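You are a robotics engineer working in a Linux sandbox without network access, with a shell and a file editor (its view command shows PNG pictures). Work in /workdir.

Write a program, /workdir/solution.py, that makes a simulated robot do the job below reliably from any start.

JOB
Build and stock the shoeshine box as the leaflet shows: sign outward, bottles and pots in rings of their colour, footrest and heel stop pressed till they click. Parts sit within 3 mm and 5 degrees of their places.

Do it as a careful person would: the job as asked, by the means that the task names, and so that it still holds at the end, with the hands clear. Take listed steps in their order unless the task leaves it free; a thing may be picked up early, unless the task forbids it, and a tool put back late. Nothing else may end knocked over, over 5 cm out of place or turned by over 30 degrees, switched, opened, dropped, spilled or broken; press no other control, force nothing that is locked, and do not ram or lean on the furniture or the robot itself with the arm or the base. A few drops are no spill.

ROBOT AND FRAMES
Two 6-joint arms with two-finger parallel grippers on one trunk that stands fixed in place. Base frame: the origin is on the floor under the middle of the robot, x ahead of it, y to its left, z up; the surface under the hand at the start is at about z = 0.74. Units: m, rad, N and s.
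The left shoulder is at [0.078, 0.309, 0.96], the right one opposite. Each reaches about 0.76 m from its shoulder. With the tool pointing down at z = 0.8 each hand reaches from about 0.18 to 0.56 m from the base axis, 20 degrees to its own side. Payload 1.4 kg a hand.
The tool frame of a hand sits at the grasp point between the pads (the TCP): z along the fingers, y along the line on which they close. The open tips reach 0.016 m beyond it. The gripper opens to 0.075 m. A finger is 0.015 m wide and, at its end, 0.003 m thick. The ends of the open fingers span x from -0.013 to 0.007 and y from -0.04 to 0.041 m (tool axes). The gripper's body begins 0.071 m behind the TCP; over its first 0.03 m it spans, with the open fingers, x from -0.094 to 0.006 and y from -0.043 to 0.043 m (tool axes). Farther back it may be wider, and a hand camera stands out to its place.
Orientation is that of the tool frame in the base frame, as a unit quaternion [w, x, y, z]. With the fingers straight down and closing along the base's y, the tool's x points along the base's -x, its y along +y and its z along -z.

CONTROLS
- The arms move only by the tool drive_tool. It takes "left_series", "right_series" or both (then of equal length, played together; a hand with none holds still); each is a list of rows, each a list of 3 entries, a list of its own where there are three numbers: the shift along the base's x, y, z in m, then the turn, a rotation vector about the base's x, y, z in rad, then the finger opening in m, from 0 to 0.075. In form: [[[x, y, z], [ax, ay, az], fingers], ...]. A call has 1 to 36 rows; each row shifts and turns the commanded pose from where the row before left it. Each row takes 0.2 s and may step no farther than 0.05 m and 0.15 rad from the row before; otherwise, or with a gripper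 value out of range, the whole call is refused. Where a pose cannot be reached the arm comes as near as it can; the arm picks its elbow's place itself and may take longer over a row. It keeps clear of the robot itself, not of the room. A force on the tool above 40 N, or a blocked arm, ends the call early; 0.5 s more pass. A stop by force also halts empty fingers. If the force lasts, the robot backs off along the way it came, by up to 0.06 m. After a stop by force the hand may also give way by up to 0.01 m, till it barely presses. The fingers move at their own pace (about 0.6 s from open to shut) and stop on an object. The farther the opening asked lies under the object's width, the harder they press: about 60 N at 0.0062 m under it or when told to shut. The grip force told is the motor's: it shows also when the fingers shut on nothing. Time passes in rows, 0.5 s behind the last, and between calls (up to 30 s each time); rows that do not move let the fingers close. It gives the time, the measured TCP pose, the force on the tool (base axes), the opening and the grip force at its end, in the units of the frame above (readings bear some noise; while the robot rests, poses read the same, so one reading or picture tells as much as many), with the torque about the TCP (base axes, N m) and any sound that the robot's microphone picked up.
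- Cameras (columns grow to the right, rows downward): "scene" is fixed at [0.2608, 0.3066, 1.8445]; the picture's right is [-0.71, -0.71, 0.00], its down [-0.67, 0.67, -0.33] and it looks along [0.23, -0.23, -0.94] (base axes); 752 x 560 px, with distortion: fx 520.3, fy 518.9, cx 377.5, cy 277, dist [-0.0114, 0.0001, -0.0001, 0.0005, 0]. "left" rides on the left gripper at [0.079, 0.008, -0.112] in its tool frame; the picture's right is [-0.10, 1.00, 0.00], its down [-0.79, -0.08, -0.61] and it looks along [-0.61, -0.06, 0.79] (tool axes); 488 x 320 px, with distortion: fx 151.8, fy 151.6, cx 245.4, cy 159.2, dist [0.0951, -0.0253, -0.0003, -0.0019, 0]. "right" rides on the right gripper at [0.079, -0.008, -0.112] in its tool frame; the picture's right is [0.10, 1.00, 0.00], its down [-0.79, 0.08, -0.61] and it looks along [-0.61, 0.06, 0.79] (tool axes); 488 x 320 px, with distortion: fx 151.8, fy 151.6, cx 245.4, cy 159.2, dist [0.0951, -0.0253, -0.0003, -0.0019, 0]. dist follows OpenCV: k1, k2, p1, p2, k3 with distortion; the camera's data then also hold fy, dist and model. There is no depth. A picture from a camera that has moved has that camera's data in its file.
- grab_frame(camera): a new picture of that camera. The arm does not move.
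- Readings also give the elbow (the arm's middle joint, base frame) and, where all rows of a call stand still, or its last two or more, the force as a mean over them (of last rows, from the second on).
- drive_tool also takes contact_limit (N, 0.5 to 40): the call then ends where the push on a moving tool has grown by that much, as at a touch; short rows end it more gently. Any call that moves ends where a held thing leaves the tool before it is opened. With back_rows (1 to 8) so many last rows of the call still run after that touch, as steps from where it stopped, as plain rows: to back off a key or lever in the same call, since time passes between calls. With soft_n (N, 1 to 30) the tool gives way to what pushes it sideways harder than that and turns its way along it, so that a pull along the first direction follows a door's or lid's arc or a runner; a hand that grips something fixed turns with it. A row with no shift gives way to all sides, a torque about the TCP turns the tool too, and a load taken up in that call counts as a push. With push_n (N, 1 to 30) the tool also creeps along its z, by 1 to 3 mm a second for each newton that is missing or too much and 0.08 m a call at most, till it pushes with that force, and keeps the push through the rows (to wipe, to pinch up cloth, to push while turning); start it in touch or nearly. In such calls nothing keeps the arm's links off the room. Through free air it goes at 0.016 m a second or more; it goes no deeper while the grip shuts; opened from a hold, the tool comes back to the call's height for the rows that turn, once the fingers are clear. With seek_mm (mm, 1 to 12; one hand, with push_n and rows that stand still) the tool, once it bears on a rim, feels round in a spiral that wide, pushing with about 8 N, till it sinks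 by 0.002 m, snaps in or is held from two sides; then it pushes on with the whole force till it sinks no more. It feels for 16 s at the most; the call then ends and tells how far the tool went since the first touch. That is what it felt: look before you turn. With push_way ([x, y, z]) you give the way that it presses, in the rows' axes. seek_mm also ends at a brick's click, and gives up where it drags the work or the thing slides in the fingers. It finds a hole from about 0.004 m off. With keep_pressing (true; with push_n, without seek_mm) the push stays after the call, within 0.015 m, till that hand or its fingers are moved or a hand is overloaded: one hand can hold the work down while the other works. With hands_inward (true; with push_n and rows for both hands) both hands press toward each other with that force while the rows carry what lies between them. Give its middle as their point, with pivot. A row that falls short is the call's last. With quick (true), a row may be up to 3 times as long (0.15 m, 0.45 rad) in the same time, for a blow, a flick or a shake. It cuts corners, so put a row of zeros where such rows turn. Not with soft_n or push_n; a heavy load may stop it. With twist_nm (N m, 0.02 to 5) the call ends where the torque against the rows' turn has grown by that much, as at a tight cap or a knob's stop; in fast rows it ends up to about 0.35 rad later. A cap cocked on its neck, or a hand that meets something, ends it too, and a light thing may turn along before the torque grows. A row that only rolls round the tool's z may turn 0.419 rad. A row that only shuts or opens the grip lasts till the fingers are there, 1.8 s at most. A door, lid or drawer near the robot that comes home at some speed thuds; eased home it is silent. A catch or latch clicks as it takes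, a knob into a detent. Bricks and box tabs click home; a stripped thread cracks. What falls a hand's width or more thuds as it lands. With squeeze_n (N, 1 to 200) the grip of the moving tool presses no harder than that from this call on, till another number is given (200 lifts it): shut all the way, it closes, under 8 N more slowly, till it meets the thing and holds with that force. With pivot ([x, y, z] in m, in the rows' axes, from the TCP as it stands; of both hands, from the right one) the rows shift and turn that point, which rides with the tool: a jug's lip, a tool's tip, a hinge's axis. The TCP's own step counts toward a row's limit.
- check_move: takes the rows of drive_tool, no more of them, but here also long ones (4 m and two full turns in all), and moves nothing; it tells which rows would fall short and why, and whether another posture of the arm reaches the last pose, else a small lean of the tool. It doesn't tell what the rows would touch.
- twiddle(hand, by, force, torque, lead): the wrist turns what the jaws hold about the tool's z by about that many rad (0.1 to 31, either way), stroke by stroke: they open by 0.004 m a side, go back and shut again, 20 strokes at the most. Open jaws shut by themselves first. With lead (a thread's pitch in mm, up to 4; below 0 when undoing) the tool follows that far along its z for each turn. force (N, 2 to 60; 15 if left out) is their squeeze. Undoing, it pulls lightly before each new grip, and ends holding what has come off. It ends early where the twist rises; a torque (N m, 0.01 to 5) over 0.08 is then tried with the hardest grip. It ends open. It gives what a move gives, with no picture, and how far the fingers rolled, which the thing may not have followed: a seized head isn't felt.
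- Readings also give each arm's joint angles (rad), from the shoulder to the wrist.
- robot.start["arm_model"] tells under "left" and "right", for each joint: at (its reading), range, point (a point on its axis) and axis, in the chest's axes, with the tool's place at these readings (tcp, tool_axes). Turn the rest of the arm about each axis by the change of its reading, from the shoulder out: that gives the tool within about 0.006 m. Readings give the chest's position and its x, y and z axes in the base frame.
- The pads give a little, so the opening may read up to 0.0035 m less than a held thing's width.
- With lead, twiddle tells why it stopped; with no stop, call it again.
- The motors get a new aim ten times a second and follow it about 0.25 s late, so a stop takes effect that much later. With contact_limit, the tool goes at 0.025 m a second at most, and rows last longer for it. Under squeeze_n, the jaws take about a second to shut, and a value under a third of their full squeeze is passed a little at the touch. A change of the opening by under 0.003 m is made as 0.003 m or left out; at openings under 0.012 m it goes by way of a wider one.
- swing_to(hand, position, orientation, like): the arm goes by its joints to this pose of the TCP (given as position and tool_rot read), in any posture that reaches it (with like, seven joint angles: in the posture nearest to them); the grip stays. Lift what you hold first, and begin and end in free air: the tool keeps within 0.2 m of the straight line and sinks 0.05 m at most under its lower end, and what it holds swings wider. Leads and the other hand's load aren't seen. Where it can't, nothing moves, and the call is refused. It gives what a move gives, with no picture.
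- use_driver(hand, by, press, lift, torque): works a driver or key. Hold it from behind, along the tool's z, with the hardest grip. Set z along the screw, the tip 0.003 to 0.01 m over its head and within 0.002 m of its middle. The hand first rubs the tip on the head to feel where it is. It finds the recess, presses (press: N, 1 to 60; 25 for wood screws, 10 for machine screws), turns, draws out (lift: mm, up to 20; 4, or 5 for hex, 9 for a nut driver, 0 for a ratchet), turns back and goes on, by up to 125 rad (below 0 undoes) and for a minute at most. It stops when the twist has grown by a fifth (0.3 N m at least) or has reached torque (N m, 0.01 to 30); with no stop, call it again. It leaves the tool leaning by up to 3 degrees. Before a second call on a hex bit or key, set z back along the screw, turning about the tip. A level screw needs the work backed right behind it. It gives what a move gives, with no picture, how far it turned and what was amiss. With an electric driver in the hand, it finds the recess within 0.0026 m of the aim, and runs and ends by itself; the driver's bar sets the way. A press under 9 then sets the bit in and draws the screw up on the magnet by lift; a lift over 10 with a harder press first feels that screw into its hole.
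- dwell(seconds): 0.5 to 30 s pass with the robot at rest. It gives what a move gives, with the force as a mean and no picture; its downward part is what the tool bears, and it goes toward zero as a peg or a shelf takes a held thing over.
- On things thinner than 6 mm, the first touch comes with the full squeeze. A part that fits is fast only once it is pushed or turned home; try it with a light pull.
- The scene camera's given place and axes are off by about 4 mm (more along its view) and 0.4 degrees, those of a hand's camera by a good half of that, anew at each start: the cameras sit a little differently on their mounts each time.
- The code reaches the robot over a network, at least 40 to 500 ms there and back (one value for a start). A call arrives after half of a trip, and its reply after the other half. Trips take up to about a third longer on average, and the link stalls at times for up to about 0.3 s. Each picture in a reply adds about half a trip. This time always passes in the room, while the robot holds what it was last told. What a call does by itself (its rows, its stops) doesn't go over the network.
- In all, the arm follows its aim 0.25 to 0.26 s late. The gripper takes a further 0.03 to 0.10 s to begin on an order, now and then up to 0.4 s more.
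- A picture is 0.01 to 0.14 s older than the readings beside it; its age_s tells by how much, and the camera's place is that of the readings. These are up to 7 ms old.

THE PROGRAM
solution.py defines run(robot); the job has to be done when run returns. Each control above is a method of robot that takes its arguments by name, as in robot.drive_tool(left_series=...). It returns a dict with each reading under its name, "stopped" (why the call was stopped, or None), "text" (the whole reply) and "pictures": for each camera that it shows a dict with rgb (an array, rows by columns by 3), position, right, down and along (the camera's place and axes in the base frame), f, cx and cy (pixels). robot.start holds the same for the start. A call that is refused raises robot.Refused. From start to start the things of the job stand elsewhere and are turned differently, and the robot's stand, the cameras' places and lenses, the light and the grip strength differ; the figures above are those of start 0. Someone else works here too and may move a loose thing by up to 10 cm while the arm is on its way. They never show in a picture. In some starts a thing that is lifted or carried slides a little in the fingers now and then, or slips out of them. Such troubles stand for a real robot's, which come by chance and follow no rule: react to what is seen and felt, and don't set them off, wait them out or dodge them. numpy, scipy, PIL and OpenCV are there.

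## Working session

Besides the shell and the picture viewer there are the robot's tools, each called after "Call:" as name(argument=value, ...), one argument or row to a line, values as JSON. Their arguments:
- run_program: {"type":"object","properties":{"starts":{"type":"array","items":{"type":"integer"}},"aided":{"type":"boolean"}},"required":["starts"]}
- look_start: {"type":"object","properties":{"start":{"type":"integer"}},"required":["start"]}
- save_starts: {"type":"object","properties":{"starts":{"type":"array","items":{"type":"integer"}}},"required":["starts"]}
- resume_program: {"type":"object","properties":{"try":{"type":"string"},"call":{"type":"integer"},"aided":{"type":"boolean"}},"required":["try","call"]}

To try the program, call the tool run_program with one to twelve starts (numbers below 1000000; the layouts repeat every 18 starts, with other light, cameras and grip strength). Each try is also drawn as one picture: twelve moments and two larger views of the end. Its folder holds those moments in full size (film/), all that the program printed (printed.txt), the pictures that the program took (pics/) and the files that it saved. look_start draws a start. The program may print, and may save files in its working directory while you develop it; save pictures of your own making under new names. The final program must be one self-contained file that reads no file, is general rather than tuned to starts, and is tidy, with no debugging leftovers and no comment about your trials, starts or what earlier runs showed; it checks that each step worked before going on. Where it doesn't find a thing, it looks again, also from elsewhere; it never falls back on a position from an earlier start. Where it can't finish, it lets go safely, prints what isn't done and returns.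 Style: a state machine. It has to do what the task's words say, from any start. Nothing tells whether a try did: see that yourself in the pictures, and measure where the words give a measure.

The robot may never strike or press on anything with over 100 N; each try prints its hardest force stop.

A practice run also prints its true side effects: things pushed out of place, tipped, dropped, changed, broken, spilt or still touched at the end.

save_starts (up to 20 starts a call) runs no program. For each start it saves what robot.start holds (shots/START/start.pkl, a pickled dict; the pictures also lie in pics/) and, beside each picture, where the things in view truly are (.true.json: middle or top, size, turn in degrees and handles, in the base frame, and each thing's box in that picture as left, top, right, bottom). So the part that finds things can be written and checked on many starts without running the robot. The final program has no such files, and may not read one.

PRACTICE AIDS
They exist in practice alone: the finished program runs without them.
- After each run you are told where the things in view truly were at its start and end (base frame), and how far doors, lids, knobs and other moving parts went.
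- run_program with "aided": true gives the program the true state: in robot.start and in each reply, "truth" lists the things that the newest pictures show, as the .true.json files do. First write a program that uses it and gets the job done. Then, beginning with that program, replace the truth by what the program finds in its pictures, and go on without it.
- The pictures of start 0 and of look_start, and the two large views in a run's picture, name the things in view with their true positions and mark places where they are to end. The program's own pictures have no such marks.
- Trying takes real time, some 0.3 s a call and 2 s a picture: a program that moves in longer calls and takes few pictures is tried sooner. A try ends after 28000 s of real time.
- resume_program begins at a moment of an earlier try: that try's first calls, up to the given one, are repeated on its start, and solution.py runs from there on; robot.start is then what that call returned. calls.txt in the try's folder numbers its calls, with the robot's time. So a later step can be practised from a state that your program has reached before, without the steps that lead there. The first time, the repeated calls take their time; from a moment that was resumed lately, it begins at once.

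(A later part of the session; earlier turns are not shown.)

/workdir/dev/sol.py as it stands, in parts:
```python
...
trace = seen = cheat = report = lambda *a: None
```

Call:
run_program(
  starts=[0,5,15,3],
  aided=true,
)

```text
start 0: the program ran to its end; ended at 2204 s after 1398 calls; force stops 0; side effects: sb end1 is still touched; picture: runs/018_start0/film.png
truly, at the start (base frame, m): box frame middle [0.447, 0.077, 0.811], turned -91.0 degrees; sign panel middle [0.505, 0.385, 0.765], turned -90.0 degrees; long panel middle [0.585, 0.385, 0.765], turned -90.0 degrees; end panel middle [0.545, 0.46, 0.765], turned -90.0 degrees; end panel middle [0.545, 0.31, 0.765], turned -90.0 degrees; brown dye bottle middle [0.271, -0.144, 0.787], turned 157.0 degrees; black dye bottle middle [0.331, -0.167, 0.787], turned -107.0 degrees; white dye bottle middle [0.302, -0.08, 0.787], turned -134.0 degrees; round dauber middle [0.652, -0.294, 0.788], turned -134.0 degrees; round dauber middle [0.704, -0.097, 0.788], turned -81.0 degrees; black cream pot middle [0.392, -0.232, 0.777], turned -29.0 degrees; red cream pot middle [0.473, -0.27, 0.777], turned 34.0 degrees; brown cream pot middle [0.537, -0.399, 0.777], turned 5.0 degrees; well deck middle [0.355, 0.385, 0.76], turned -90.0 degrees; buffing brush middle [0.293, -0.266, 0.755], turned -131.0 degrees; pillar middle [0.594, -0.008, 0.775], turned -72.0 degrees
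truly, at the end (base frame, m): box frame middle [0.445, 0.077, 0.811], turned -91.0 degrees; sign panel middle [0.375, 0.077, 0.773], turned -91.0 degrees; long panel middle [0.515, 0.077, 0.773], turned 89.0 degrees; end panel middle [0.447, 0.577, 0.761], turned -30.0 degrees; end panel middle [0.446, 0.195, 0.79], turned 179.0 degrees; black dye bottle middle [0.331, -0.167, 0.787], turned -107.0 degrees; white dye bottle middle [0.302, -0.08, 0.787], turned -134.0 degrees; round dauber middle [0.652, -0.294, 0.788], turned -134.0 degrees; round dauber middle [0.704, -0.097, 0.788], turned -81.0 degrees; black cream pot middle [0.392, -0.232, 0.777], turned -29.0 degrees; red cream pot middle [0.473, -0.27, 0.777], turned 34.0 degrees; brown cream pot middle [0.537, -0.399, 0.777], turned 5.0 degrees; well deck middle [0.355, 0.385, 0.76], turned -90.0 degrees; buffing brush middle [0.293, -0.266, 0.755], turned -131.0 degrees; pillar middle [0.594, -0.008, 0.775], turned -72.0 degrees; pillar middle [0.61, -0.148, 0.775], turned -150.0 degrees
~~~~~~~~~^^^^^^^^^^^^
  File "solution.py", line 1192, in follow
    self._drive(postures - self._offsets(postures), free)
    ~~~~~~~~~~~^^^^^^^^^^^^^^^^^^^^^^^^^^^^^^^^^^^^^^^^^^
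  File "solution.py", line 1186, in _drive
    self._send(np.vstack([self._neutral(start) + 0.7 * leads[0], self._neutral(path) + leads,
    ~~~~~~~~~~^^^^^^^^^^^^^^^^^^^^^^^^^^^^^^^^^^^^^^^^^^^^^^^^^^^^^^^^^^^^^^^^^^^^^^^^^^^^^^^
                          *[rest + leads[-1]] * 3, rest]))
                          ^^^^^^^^^^^^^^^^^^^^^^^^^^^^^^^^
  File "solution.py", line 1156, in _send
    self.note(self.robot.drive_tool(**series, **options))
              ~~~~~~~~~~~~~~~~~~~~~^^^^^^^^^^^^^^^^^^^^^
  File "solution.py", line 2667, in call
    if s.t > _T.get('limit', 2500): raise SystemError('dev time limit')
                                    ^^^^^^^^^^^^^^^^^^^^^^^^^^^^^^^^^^^
SystemError: dev time limit

calls 1398 real 2451 cpu 317

start 5: the program ran to its end; ended at 192 s after 102 calls; force stops 0; side effects: none; picture: runs/018_start5/film.png
truly, at the start (base frame, m): box frame middle [0.486, 0.185, 0.811], turned -84.0 degrees; sign panel middle [0.555, 0.485, 0.765], turned -90.0 degrees; long panel middle [0.635, 0.485, 0.765], turned -90.0 degrees; end panel middle [0.595, 0.56, 0.765], turned -90.0 degrees; end panel middle [0.595, 0.41, 0.765], turned -90.0 degrees; brown dye bottle middle [0.488, -0.174, 0.787], turned -83.0 degrees; black dye bottle middle [0.629, 0.023, 0.787], turned 47.0 degrees; white dye bottle middle [0.577, 0.007, 0.787], turned 90.0 degrees; round dauber middle [0.379, -0.026, 0.788], turned 107.0 degrees; round dauber middle [0.505, 0.006, 0.788], turned -64.0 degrees; black cream pot middle [0.652, -0.249, 0.777], turned 15.0 degrees; red cream pot middle [0.425, -0.172, 0.777], turned 134.0 degrees; brown cream pot middle [0.419, -0.244, 0.777], turned 156.0 degrees; well deck middle [0.405,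 0.485, 0.76], turned -90.0 degrees; buffing brush middle [0.524, -0.109, 0.755], turned -8.0 degrees; pillar middle [0.316, -0.006, 0.775], turned -107.0 degrees
truly, at the end (base frame, m): box frame middle [0.505, 0.209, 0.811], turned -84.0 degrees; sign panel middle [0.435, 0.203, 0.773], turned -84.0 degrees; long panel middle [0.635, 0.485, 0.765], turned -90.0 degrees; end panel middle [0.595, 0.56, 0.765], turned -90.0 degrees; end panel middle [0.595, 0.41, 0.765], turned -90.0 degrees; brown dye bottle middle [0.488, -0.174, 0.787], turned -83.0 degrees; black dye bottle middle [0.629, 0.023, 0.787], turned 47.0 degrees; white dye bottle middle [0.577, 0.007, 0.787], turned 90.0 degrees; round dauber middle [0.379, -0.026, 0.788], turned 107.0 degrees; round dauber middle [0.505, 0.006, 0.788], turned -64.0 degrees; black cream pot middle [0.652, -0.249, 0.777], turned 15.0 degrees; red cream pot middle [0.425, -0.172, 0.777], turned 134.0 degrees; brown cream pot middle [0.419, -0.244, 0.777], turned 156.0 degrees; well deck middle [0.405, 0.485, 0.76], turned -90.0 degrees; buffing brush middle [0.524, -0.109, 0.755], turned -8.0 degrees; pillar middle [0.316, -0.006, 0.775], turned -107.0 degrees
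Not done: long panel, end panel 1, end panel 2, deck, red pot, black pot, brown pot, brown bottle, black bottle, white bottle, dauber 1, dauber 2, brush, pillar 1, pillar 2, footrest, heel stop (the long panel is out of reach).
calls 102 real 210 cpu 48

start 15: the program ran to its end; ended at 1242 s after 805 calls; force stops 0; side effects: sb dye brown on the floor; picture: runs/018_start15/film.png
truly, at the start (base frame, m): box frame middle [0.554, 0.016, 0.811], turned 86.0 degrees; sign panel middle [0.505, 0.335, 0.765], turned -90.0 degrees; long panel middle [0.585, 0.335, 0.765], turned -90.0 degrees; end panel middle [0.545, 0.41, 0.765], turned -90.0 degrees; end panel middle [0.545, 0.26, 0.765], turned -90.0 degrees; brown dye bottle middle [0.299, -0.418, 0.787], turned 17.0 degrees; black dye bottle middle [0.257, -0.153, 0.787], turned 31.0 degrees; white dye bottle middle [0.428, -0.353, 0.787], turned -83.0 degrees; round dauber middle [0.394, -0.175, 0.788], turned -26.0 degrees; round dauber middle [0.224, 0.044, 0.788], turned -127.0 degrees; black cream pot middle [0.446, -0.46, 0.777], turned 47.0 degrees; red cream pot middle [0.672, -0.247, 0.777], turned -87.0 degrees; brown cream pot middle [0.3, -0.062, 0.777], turned 120.0 degrees; well deck middle [0.355, 0.335, 0.76], turned -90.0 degrees; buffing brush middle [0.344, -0.325, 0.755], turned -20.0 degrees; pillar middle [0.489, -0.157, 0.775], turned 177.0 degrees
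truly, at the end (base frame, m): box frame middle [0.527, 0.045, 0.811], turned 97.0 degrees; sign panel middle [0.596, 0.054, 0.773], turned 97.0 degrees; long panel middle [0.457, 0.036, 0.773], turned 96.0 degrees; end panel middle [0.541, -0.073, 0.773], turned -173.0 degrees; end panel middle [0.514, 0.162, 0.773], turned 7.0 degrees; brown dye bottle middle [-0.031, -0.306, 0.015], turned -132.0 degrees; black dye bottle middle [0.257, -0.153, 0.787], turned 31.0 degrees; white dye bottle middle [0.428, -0.353, 0.787], turned -83.0 degrees; round dauber middle [0.394, -0.175, 0.788], turned -26.0 degrees; round dauber middle [0.224, 0.044, 0.788], turned -127.0 degrees; black cream pot middle [0.489, -0.022, 0.789], turned 35.0 degrees; red cream pot middle [0.483, 0.04, 0.789], turned -65.0 degrees; brown cream pot middle [0.477, 0.101, 0.789], turned 116.0 degrees; well deck middle [0.526, 0.044, 0.798], turned 97.0 degrees; buffing brush middle [0.345, -0.321, 0.755], turned -17.0 degrees; pillar middle [0.489, -0.157, 0.775], turned 177.0 degrees
Not done: brown bottle, black bottle, white bottle, dauber 1, dauber 2, brush, pillar 1, pillar 2, footrest, heel stop (the brown bottle was not found).
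calls 805 real 1236 cpu 211

start 3: the program ran to its end; ended at 898 s after 552 calls; force stops 0; side effects: none; picture: runs/018_start3/film.png
truly, at the start (base frame, m): box frame middle [0.441, 0.057, 0.811], turned -88.0 degrees; sign panel middle [0.505, 0.385, 0.765], turned -90.0 degrees; long panel middle [0.585, 0.385, 0.765], turned -90.0 degrees; end panel middle [0.545, 0.46, 0.765], turned -90.0 degrees; end panel middle [0.545, 0.31, 0.765], turned -90.0 degrees; brown dye bottle middle [0.271, -0.213, 0.787], turned 166.0 degrees; black dye bottle middle [0.264, -0.316, 0.787], turned -80.0 degrees; white dye bottle middle [0.484, -0.263, 0.787], turned 19.0 degrees; round dauber middle [0.529, -0.124, 0.788], turned -137.0 degrees; round dauber middle [0.309, -0.141, 0.788], turned 25.0 degrees; black cream pot middle [0.332, -0.3, 0.777], turned -93.0 degrees; red cream pot middle [0.646, -0.197, 0.777], turned 150.0 degrees; brown cream pot middle [0.619, -0.039, 0.777], turned 103.0 degrees; well deck middle [0.355, 0.385, 0.76], turned -90.0 degrees; buffing brush middle [0.393, -0.234, 0.755], turned 83.0 degrees; pillar middle [0.785, -0.135, 0.775], turned 57.0 degrees
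truly, at the end (base frame, m): box frame middle [0.441, 0.057, 0.811], turned -88.0 degrees; sign panel middle [0.371, 0.056, 0.773], turned -88.0 degrees; end panel middle [0.444, -0.061, 0.773], turned -178.0 degrees; end panel middle [0.438, 0.176, 0.773], turned -178.0 degrees; brown dye bottle middle [0.394, 0.139, 0.799], turned 145.0 degrees; black dye bottle middle [0.395, 0.093, 0.799], turned -54.0 degrees; white dye bottle middle [0.397, 0.047, 0.799], turned 55.0 degrees; round dauber middle [0.529, -0.124, 0.788], turned -137.0 degrees; round dauber middle [0.309, -0.141, 0.788], turned 25.0 degrees; black cream pot middle [0.483, 0.121, 0.789], turned 65.0 degrees; red cream pot middle [0.485, 0.059, 0.789], turned 166.0 degrees; brown cream pot middle [0.487, -0.002, 0.789], turned 52.0 degrees; well deck middle [0.442, 0.057, 0.798], turned -88.0 degrees; buffing brush middle [0.393, -0.234, 0.755], turned 83.0 degrees; pillar middle [0.785, -0.135, 0.775], turned 57.0 degrees; pillar middle [0.617, 0.118, 0.775], turned -111.0 degrees
Not done: black bottle, dauber 1, dauber 2, brush, pillar 1, pillar 2, footrest, heel stop (the black bottle is out of reach).
calls 552 real 885 cpu 151
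```

```bash
cd /workdir && python dev/sm.py 018
```

```text
## 018_start0 1397 2199s line 2667, in call |     if s.t > _T.get('limit', 2500): raise SystemError('dev time limit') |                                     ^^^^^^^^^^^^^^^^^^^^^^^^^^^^^^^^^^^ | SystemError: dev time limit |  | calls 1398 real 2451 cpu 317
W 
24 sign panel: L(1,-10d) aaaa e7 W aaaaa e6 s9 s3 <80 note jam 2.95> s1 c0.9/1 
86 long panel: L(3,10d) W aaaaa e7 s8 s0 c0.8/1 
131 end panel 2: L(2,-0d) W aaa e6 aa e6 s18 s17 <170 note jam 17.51> s17 <176 note jam 17.08> s16 W aaaa e2 aa e9 aaaa e7 s17 s17 <228 note jam 16.60> s16 <234 note jam 16.08> s15 W aaa e9 aaaaa e6 s17 s17 <277 note jam 16.68> s16 <283 note jam 16.25> s15 W aaa e1 aaa e9 aaa e7 s18 s18 <332 note jam 17.83> s17 <338 note jam 17.
350 end panel 2: L(2,-0d) W aaa e4 aa e-5 aaaaa e-5 a e-4 aaaaa e-4 aaaaa e-4 aaaaa e-4 aaaaa e-6 aaaa e-5 aaaaa e-4 aaaaa e-5 aaaaa e-5 aaaaa e-5 aaaaa e-5 aaaaa e-5 a e-5 SET_ASIDE@636 s10 <646 note jam 10.44> s10 <654 note jam 10.47> s10 s10 <670 note jam 10.15> s10 <678 note jam 9.82> s9 s9 <694 note jam 9.12> s9 <702 note j
759 end panel 1: L(2,-0d) W aaaa e9 aa e6 s9 s8 <805 note jam 8.44> s8 <811 note jam 8.51> s8 W aaa e7 aaaaa e9 s17 s17 <857 note jam 16.71> s16 <863 note jam 16.88> s17 W aaaa e1 aaaa e2 aaaa e9 aa e8 s17 s15 <930 note jam 15.54> s15 <936 note jam 15.31> s15 W aaaa e1 aaa e7 aa e7 s15 s14 <985 note jam 13.88> s12 <991 note jam 
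1011 end panel 1: L(2,-0d) W aaaaa e7 aa e6 s16 s16 <1058 note jam 16.07> s16 <1064 note jam 16.33> s16 W aa e7 aa e5 s17 s17 <1095 note jam 17.31> s16 <1101 note jam 16.03> s16 W aaa e1 a e1 aa e8 aa e8 s15 s13 <1150 note jam 13.65> s13 <1156 note jam 13.29> s12 W aaa e1 aaa e7 aaa e8 s16 s16 <1205 note jam 15.68> s15 <1211 not
1231 end panel 2: L(2,-10d) W aaa e5 aaaa e6 s18 s18 <1275 note jam 18.20> s18 <1281 note jam 18.21> s18 W aaa e1 aaa e1 aa e8 aa e5 s18 s18 <1336 note jam 18.02> s18 <1342 note jam 17.75> s17 W aaa e1 aaa e9 aaa e7 s18 s18 <1391 note jam 18.29> s17 <1397 note jam 17.90>
## 018_start15 805 1241s Not done: brown bottle, black bottle, white bottle, dauber 1, dauber 2, brush, pillar 1, pillar 2, footrest, heel stop (the brown bottle was not found). | calls 805 real 1236 cpu 211
W 
24 frame: Rrelay(0,-0d) <38 note drag [-4.8 -1.6] 2.23> <40 note drag [-0.59 -0.57] -0.24> 
43 footrest: Lrelay(13,-10d) s1 
63 sign panel: L(4,40d) W aaaaa e1 aaaaa e6 aaaaa e2 aaaaa e0 aaaaa e-2 aaaa e-3 aaaaa e2 aaa e1 aaaaa e-3 aaaaa e-1 aaaa e1 aaaaa e1 aaaaa e1 aaaaa e7 aaaaa e1 aaaa e7 aaaaa e4 s10 s-0 c1.7/1 
403 long panel: L(3,10d) W aaaaa e9 s6 s0 c1.1/1 
445 end panel 1: Lrelay(13,10d) s-1 
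460 end panel 1: L(4,50d) W aaaaa e5 aa e3 s9 s-1 c1.4/0 
510 end panel 2: L(5,50d) W aaa e7 aaaaa e4 s6 s-0 c0.6/0 
564 deck: L(1,30d) W aa e1 aaa e1 aaa e4 aaaaa e5 s56 s27 s11 s1 c1.5/0 
643 red pot: R(1,40d) aa e9 s10 s0 W c1.6/0 
668 black pot: R(1,20d) aaa e8 s6 s0 c0.5/1 
692 brown pot: R(1,30d) aaaaa e4 s15 s7 s-0 c0.9/0 
724 brown bottle: R(1,40d) <734 row 8 (right hand): the held thing left the tool; the comman> <735 heard: thud, thud, thud> FIND@736 FIND@759 FIND@782 FINISH@805
## 018_start3 550 890s Not done: black bottle, dauber 1, dauber 2, brush, pillar 1, pillar 2, footrest, heel stop (the black bottle is out of reach). | calls 552 real 885 cpu 151
W 
24 sign panel: L(1,-10d) aaaaa e6 aaaaa e-5 aaaaa e-0 aa e-2 aaaaa e-5 aaaaa e11 s14 s0 c1.4/1 
116 long panel: L(1,10d) W aaaaa e0 aaaaa e9 aaaaa e5 s7 s1 c1.1/1 
200 end panel 2: L(2,-10d) W aaaa e9 aa e7 s8 s1 c1.5/2 
244 end panel 1: L(5,50d) W aaa e7 aaaaa e6 s6 s-0 c1.0/1 
295 deck: L(1,15d) W aaa e5 s54 s27 s8 s1 c0.8/0 
333 red pot: R(1,30d) FIND@337 
338 red pot: R(1,40d) aa e7 s15 s-0 W c1.2/0 
362 black pot: R(3,50d) aaa e9 s16 s12 <386 note jam 9.86> s0 W c2.9/1 
393 black pot: L(1,10d) s-0 c0.9/1 
412 brown pot: L(2,50d) aaaa e8 s14 s-0 c0.9/0 
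438 brown bottle: L(1,30d) <442 left hand out of reach, approached as far as the arm can: ro> <443 the brown bottle is not between the fingers> 
444 brown bottle: L(1,30d) <448 left hand out of reach, approached as far as the arm can: ro> <449 the brown bottle is not between the fingers> 
450 brown bottle: L(1,40d) <455 the brown bottle is not between the fingers> 
456 brown bottle: R(1,30d) aaa e6 s12 s-0 c2.3/0 
481 black bottle: R(1,20d) aaaaa e7 s14 s2 W c2.6/1 
511 black bottle: L(0,-0d) <513 left hand out of reach, approached as far as the arm can: ro> <514 left hand out of reach, approached as far as the arm can: ro> FIND@515 
516 white bottle: R(0,20d) aaaaa e5 s16 s7 s0 c2.0/1 FINISH@550
## 018_start5 100 178s  panel 1, end panel 2, deck, red pot, black pot, brown pot, brown bottle, black bottle, white bottle, dauber 1, dauber 2, brush, pillar 1, pillar 2, footrest, heel stop (the long panel is out of reach). | calls 102 real 210 cpu 48
W 
24 heel stop: Lrelay(15,120d) s1 
48 sign panel: L(2,-20d) W aaaaa e9 aaa e6 s6 s-0 c1.4/0 FINISH@100
```

```bash
cd /workdir && t() { awk -v a=$2 -v b=$3 '$1>=a && $1<=b' runs/$1/trace.txt | grep -v '==' | sed 's/ sd\[[^]]*\]//' | cut -c1-${4:-130}; }; t 018_start3 34 112; t 018_start3 442 442 400;  t 018_start3 513 513 400; grep hop runs/018_start0/trace.txt | cut -c1-100
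```

```text
35 91s align [3.3 -1.2 -7.4] [-3.7 -1.4 0.1] 22.64 fit 0.79 err[0.33 -1.32 -0.51] tilt 1
37 95s align [2.4 -0.8 4.7] [-0.06 -1.00 0.22] 3.33 fit 0.80 err[0.71 -1.14 -0.30] tilt 2
39 97s align [0.56 0.69 0.89] [0.68 -0.46 0.24] 2.14 fit 0.90 err[0.29 -1.26 -1.06] tilt 3
41 100s align [-0.16 -0.41 0.62] [0.56 -0.14 0.11] 1.87 fit 0.88 err[0.11 -1.22 -0.98] tilt 3
43 102s align [-0.88 -1.46 -0.02] [0.27 0.25 -0.11] 3.43 fit 0.88 err[0.05 -1.31 -0.87] tilt 2
47 106s entered 5.90 -6.31 fit 0.81 err[0.60 -1.05 -0.82] tilt 1
47 106s align [1.8 -2.4 -1.3] [-0.45 -0.92 -0.14] 7.21 fit 0.81 err[0.60 -1.05 -0.82] tilt 1
49 109s align [1.7 -2.1 -1.2] [-0.31 -0.87 -0.12] 6.67 fit 0.81 err[0.76 -1.24 -1.12] tilt 1
51 112s align [2.0 -2.1 -1.3] [-0.23 -0.95 -0.05] 7.37 fit 0.86 err[0.63 -1.23 -1.24] tilt 1
53 114s align [1.9 -2.0 -1.4] [-0.14 -0.96 -0.07] 7.27 fit 0.84 err[0.66 -1.27 -1.30] tilt 1
55 116s align [1.8 -2.0 -1.4] [-0.08 -0.93 -0.07] 7.12 fit 0.86 err[0.70 -1.29 -1.39] tilt 1
59 122s entered -4.55 -4.56 fit 0.87 err[0.4 -0.5 -1.8] tilt 0
61 124s align [1.9 -1.6 -0.3] [-0.22 -0.81 0.14] 6.14 fit 0.87 err[0.40 -0.51 -1.28] tilt 0
63 126s align [1.03 -0.78 -0.44] [0.05 -0.56 0.10] 3.52 fit 0.89 err[0.1 -1.2 -1.6] tilt 0
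65 128s align [0.99 -0.73 -0.55] [0.17 -0.52 0.09] 3.48 fit 0.87 err[0.2 -1.3 -1.8] tilt 0
67 130s align [0.97 -0.72 -0.64] [0.28 -0.49 0.08] 3.50 fit 0.86 err[0.2 -1.2 -1.9] tilt 0
69 133s align [0.95 -0.72 -0.65] [0.38 -0.44 0.07] 3.46 fit 0.86 err[0.2 -1.2 -2.1] tilt 0
73 138s entered -0.33 -0.39 fit 0.89 err[0.8 -0.9 -1.7] tilt 2
75 140s align [0.9 0.1 4.1] [-0.93 0.68 0.18] 3.16 fit 0.86 err[-0.18 -1.01 -1.28] tilt 2
77 142s align [-0.03 -0.10 0.72] [0.03 0.26 0.25] 1.09 fit 0.83 err[-0.0 -0.6 -1.8] tilt 1
79 145s entered -2.15 -2.21 fit 0.85 err[0.7 -0.6 -2.2] tilt 1
81 147s align [1.5 -0.1 2.2] [-0.31 0.51 0.52] 3.42 fit 0.78 err[-0.4 -0.6 -1.6] tilt 1
83 150s align [0.8 -0.0 2.2] [-0.28 0.66 0.30] 1.97 fit 0.82 err[-0.1 -0.7 -1.7] tilt 2
85 152s align [0.7 0.0 2.1] [-0.19 0.70 0.33] 1.96 fit 0.83 err[0.1 -0.7 -1.8] tilt 2
87 154s align [0.7 0.1 1.8] [-0.06 0.71 0.38] 2.03 fit 0.84 err[0.1 -0.8 -1.7] tilt 2
89 156s align [-3.7 3.6 -4.0] [1.0 1.9 0.1] 8.44 fit 0.85 err[-0.2 -1.1 -2.0] tilt 2
93 162s entered -5.37 -5.47 fit 0.87 err[0.5 -0.6 -2.8] tilt 2
95 164s align [-5.6 2.4 -0.9] [0.60 1.39 0.11] 15.39 fit 0.86 err[0.3 -0.5 -2.3] tilt 2
97 167s align [-5.4 2.3 -1.5] [0.72 1.26 0.07] 14.40 fit 0.85 err[0.1 -0.3 -2.0] tilt 2
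99 170s align [-5.3 2.5 -1.4] [0.72 1.29 0.10] 14.22 fit 0.85 err[0.1 -0.5 -2.1] tilt 2
101 172s align [-2.4 2.0 -1.0] [0.71 0.56 0.05] 6.38 fit 0.88 err[0.2 -1.0 -2.5] tilt 1
103 174s align [-1.31 0.97 -0.80] [0.55 0.28 0.04] 3.32 fit 0.86 err[0.2 -1.0 -2.3] tilt 1
107 179s entered 10.53 10.52 fit 0.85 err[-0.4 -0.7 -2.2] tilt 1
107 179s straighten [0.41 0.69 0.00] [3.4 -0.0 -0.3] 3.47 fit 0.85 err[-0.4 -0.7 -2.2] tilt 1
109 182s straighten [0.2 0.3 4.3] [0.59 -0.20 -0.39] 1.64 fit 0.91 err[-0.1 -0.4 -2.5] tilt 4
111 185s seated 14.12 fit 0.85 err[0.2 -0.5 -3.4] tilt 4
111 185s straighten [-0.19 0.50 -0.00] [0.80 -0.04 -0.27] 0.92 fit 0.85 err[0.2 -0.5 -3.4] tilt 4
442 695s    text left hand out of reach, approached as far as the arm can: row 3 (row 3: the arm would meet the other arm; short by 0.01 m and 0.017 rad)
513 835s    text left hand out of reach, approached as far as the arm can: row 1 (row 1: joint 4 at its end (1 is at the shoulder); short by 0.012 m and 0.017 rad)
24 74s hop left True 0.93 sign panel [-41.5 0.0 35.0] -10.00
86 188s hop left True 2.52 long panel [42.5 -0.0 35.0] 10.00
131 274s hop left True 1.67 end panel 2 [-27.0 0.0 35.0] -0.00
350 621s hop left True 1.63 end panel 2 [-27.0 0.0 35.0] -0.00
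759 1203s hop left True 1.97 end panel 1 [27.0 0.0 35.0] -0.00
1011 1594s hop left True 1.58 end panel 1 [27.0 -0.0 35.0] -0.00
1231 1937s hop left True 2.03 end panel 2 [-15.5 0.0 35.0] -10.00
```

```bash
cd /workdir && cat > dev/t.sh <<'EOF'
# t.sh RUN a b [pattern] [width]
awk -v a=$2 -v b=$3 '$1>=a && $1<=b' /workdir/runs/$1/trace.txt | grep -v '==' | grep -E "${4:-.}" | sed -E 's/ sd\[[^]]*\]//; s/ [0-9]+s / /; s/([0-9]\.[0-9])[0-9]([] ])/\1\2/g' | cut -c1-${5:-130}
EOF
chmod +x dev/t.sh; dev/t.sh 018_start15 75 400 | grep -B1 -E 'entered|view' | grep -v '^--' | head -50; dev/t.sh 018_start15 100 150 align
```

```text
91 align [-0.3 -0.2 -2.1] [-0.1 0.1 -0.2] 1.4 fit 0.8 err[-0.2 -1.4 -1.7] tilt 3
94 entered 0.6 -10.3 fit 0.8 err[0.3 -2.0 -1.2] tilt 3
109 align [0.1 0.0 0.8] [0.0 0.2 0.2] 0.9 fit 0.8 err[0.1 -1.8 -1.2] tilt 4
112 entered 6.1 -5.5 fit 0.8 err[0.5 -1.9 -1.3] tilt 3
124 align [1.8 1.3 3.8] [0.1 -0.2 0.1] 4.2 fit 0.8 err[0.4 -1.7 -1.5] tilt 4
130 entered 1.6 1.6 fit 0.8 err[-0.3 -1.9 -1.8] tilt 4
145 align [1.0 1.2 -1.3] [0.5 -0.0 -0.1] 4.5 fit 0.8 err[1.2 -2.2 -1.2] tilt 4
151 entered 0.3 0.2 fit 0.8 err[1.0 -1.4 -1.7] tilt 4
166 align [1.3 1.1 -0.2] [1.1 -0.1 0.1] 4.7 fit 0.8 err[0.7 -1.7 -1.3] tilt 4
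172 entered -2.3 -2.3 fit 0.8 err[0.7 -0.7 -1.0] tilt 4
175    view left frame moved 0.82/0.87/0.62
184 align [0.1 0.7 0.9] [0.2 0.6 -0.0] 1.5 fit 0.8 err[0.5 -0.9 -0.9] tilt 4
187 entered -3.0 -3.1 fit 0.8 err[1.6 -1.3 -1.0] tilt 4
199 align [1.2 0.0 1.8] [-0.2 -0.1 -0.2] 2.4 fit 0.8 err[1.8 -0.5 -0.6] tilt 3
202    view left frame moved 0.82/0.86/0.61
202 align [1.5 1.4 3.5] [-0.7 -0.0 -0.3] 3.8 fit 0.8 err[0.2 -1.9 -1.4] tilt 3
208 entered 2.0 2.0 fit 0.8 err[-0.0 -0.9 -1.4] tilt 3
217 align [0.2 0.1 -0.3] [-0.1 0.3 0.1] 1.2 fit 0.8 err[0.2 -0.3 -0.9] tilt 3
220 entered 0.8 0.8 fit 0.8 err[0.7 -0.7 -0.9] tilt 3
223 align [2.6 1.4 4.7] [-0.1 0.2 0.2] 5.5 fit 0.8 err[0.1 -0.7 -0.8] tilt 3
226    view left frame moved 0.86/0.87/0.62
235 align [1.2 1.2 1.6] [0.3 0.2 0.0] 3.2 fit 0.8 err[1.1 -0.0 -0.7] tilt 4
241 entered -3.2 -3.3 fit 0.8 err[1.2 -0.7 -0.8] tilt 4
247 align [0.1 0.6 -1.8] [0.0 0.5 -0.3] 2.4 fit 0.8 err[0.8 -0.5 -0.6] tilt 4
250    view left frame moved 0.84/0.88/0.61
253 align [0.8 1.7 -0.5] [-0.3 0.7 -0.3] 4.1 fit 0.8 err[1.0 -1.8 -1.4] tilt 3
256    view left frame moved 0.79/0.89/0.61
256 align [1.7 2.0 -2.6] [-0.3 1.0 -0.1] 7.8 fit 0.8 err[0.4 -0.9 -1.2] tilt 3
262 entered -0.7 -0.7 fit 0.8 err[1.3 -2.2 -1.2] tilt 4
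274 align [-0.8 -0.3 -1.7] [-0.4 0.4 -0.0] 1.6 fit 0.8 err[0.3 -0.5 -0.9] tilt 3
277 entered 1.2 1.1 fit 0.7 err[0.0 -0.8 -0.9] tilt 3
292 align [1.4 -0.4 3.5] [-0.9 -0.2 -0.3] 2.4 fit 0.8 err[2.0 0.1 -0.9] tilt 2
298 entered 1.2 -4.6 fit 0.8 err[1.0 -0.1 -1.2] tilt 2
313 align [-2.3 -0.7 -2.5] [-0.0 0.4 0.0] 5.4 fit 0.8 err[1.3 -0.6 -0.9] tilt 3
319 entered 1.3 -10.7 fit 0.8 err[1.3 -0.6 -1.2] tilt 3
334 align [-4.6 0.9 -4.6] [-0.0 1.4 0.2] 10.3 fit 0.8 err[1.1 -0.4 -0.6] tilt 4
340 entered 6.9 -3.5 fit 0.8 err[0.7 -0.9 -1.7] tilt 3
352 align [0.7 1.0 -6.9] [0.0 -0.2 -0.1] 8.1 fit 0.8 err[1.0 -0.7 -1.4] tilt 3
358 entered 1.3 -8.3 fit 0.8 err[0.5 -0.9 -1.4] tilt 3
370 align [0.2 -0.4 0.7] [0.3 -0.4 -0.2] 1.0 fit 0.9 err[1.1 -1.7 -1.7] tilt 4
373 entered 7.3 -4.7 fit 0.8 err[0.8 -1.1 -1.2] tilt 3
385 align [3.2 1.3 -0.4] [0.1 -0.5 0.0] 9.8 fit 0.8 err[1.0 -0.9 -1.0] tilt 3
391 entered 3.5 3.5 fit 0.8 err[0.3 -1.4 -1.4] tilt 3
391 straighten [-0.8 1.1 0.0] [3.1 0.0 -0.0] 3.2 fit 0.8 err[0.3 -1.4 -1.4] tilt 3
394    view left white bottle moved 0.84/0.82/0.41
100 align [0.0 -0.6 -3.7] [-0.1 0.4 -0.2] 4.0 fit 0.8 err[0.1 -2.1 -2.0] tilt 3
103 align [-0.2 0.7 -3.4] [0.3 0.4 0.0] 3.2 fit 0.8 err[0.7 -1.3 -1.4] tilt 4
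106 align [-0.4 0.6 -3.4] [0.2 0.4 0.0] 2.7 fit 0.8 err[0.9 -2.3 -1.5] tilt 4
109 align [0.1 0.0 0.8] [0.0 0.2 0.2] 0.9 fit 0.8 err[0.1 -1.8 -1.2] tilt 4
112 align [3.0 1.4 -0.5] [-0.2 -0.7 0.2] 9.5 fit 0.8 err[0.5 -1.9 -1.3] tilt 3
115 align [1.9 1.2 4.8] [-0.0 -0.2 0.2] 4.3 fit 0.8 err[0.4 -1.6 -2.0] tilt 3
118 align [1.9 1.2 4.3] [-0.0 -0.2 0.1] 4.1 fit 0.8 err[0.4 -1.6 -1.7] tilt 3
121 align [1.7 1.2 3.9] [0.0 -0.2 0.1] 3.9 fit 0.8 err[0.5 -1.6 -1.3] tilt 3
124 align [1.8 1.3 3.8] [0.1 -0.2 0.1] 4.2 fit 0.8 err[0.4 -1.7 -1.5] tilt 4
133 align [1.0 1.9 -1.4] [0.6 -0.0 -0.0] 4.9 fit 0.8 err[1.4 -1.8 -1.2] tilt 4
136 align [0.8 1.6 -1.5] [0.6 -0.0 -0.1] 4.2 fit 0.8 err[1.4 -2.6 -1.2] tilt 4
139 align [1.0 1.2 -1.4] [0.5 -0.0 -0.1] 4.7 fit 0.8 err[1.2 -2.2 -1.1] tilt 4
142 align [1.0 1.2 -1.3] [0.5 -0.0 -0.1] 4.6 fit 0.8 err[1.2 -2.2 -1.2] tilt 4
145 align [1.0 1.2 -1.3] [0.5 -0.0 -0.1] 4.5 fit 0.8 err[1.2 -2.2 -1.2] tilt 4
```

```bash
cd /workdir/dev && cat ov.py | head -20; export OMP_NUM_THREADS=1; python ov.py 018_start0 2 - 169 170; python - <<'EOF'
from u import *
import cv2
print(cv2.imread('/workdir/v/ov.png').shape)
EOF
```

```text
# usage: ov.py run k focus n1 n2 ...   (focus: thing name or '-' for whole picture; 'raw:' prefix for no overlay)
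import sys; from u import *; import sol as S
run,k,focus=sys.argv[1],float(sys.argv[2]),sys.argv[3]; L=load(run); C=cat(S); ims=[]
raw=focus.startswith('raw:'); focus=focus.replace('raw:','')
for n in map(int,sys.argv[4:]):
    v,b,rep=bview(S,L,n); box=None
    if focus!='-':
        px=v.project(S.apply(b['things'][focus],C[focus].shape.corners)); lo=np.clip(px.min(0)-22,0,v.size); hi=np.clip(px.max(0)+22,0,v.size); box=(*lo,*hi)
    im=cv2.resize(v.rgb.astype(np.uint8),None,fx=k,fy=k,interpolation=cv2.INTER_CUBIC)
    B=[(C[m].shape.solids,P) for m,P in b['things'].items()]
    for m,P in b['things'].items():
        if raw: break
        sh=C[m].shape; o=S.Outline(sh,v.eye(P)); o.keep(v.shows(o.point,sh,P,[x for x in B if x[1] is not P]))
        for u in v.project(S.apply(P,o.point)):
            x,y=np.rint((u+.5)*k-.5).astype(int)
            if 0<=y<im.shape[0] and 0<=x<im.shape[1]: im[y:y+1+(k>2.5),x:x+1+(k>2.5)]=(255,255,0) if m==focus else (0,255,0)
    if box is not None:
        x0,y0,x1,y1=(np.array(box)*k).astype(int); im=im[y0:y1,x0:x1]
    im=np.ascontiguousarray(im[::-1,::-1] if v.size[1]==320 else im); cv2.putText(im,str(n),(2,12),0,.45,(255,0,255),1); ims.append(im)
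w=max(i.shape[1] for i in ims); M=tile(ims,max(1,min(len(ims),1500//w))); wr('ov',M); print(M.shape)
(1280, 976, 3)
(1280, 976, 3)
```

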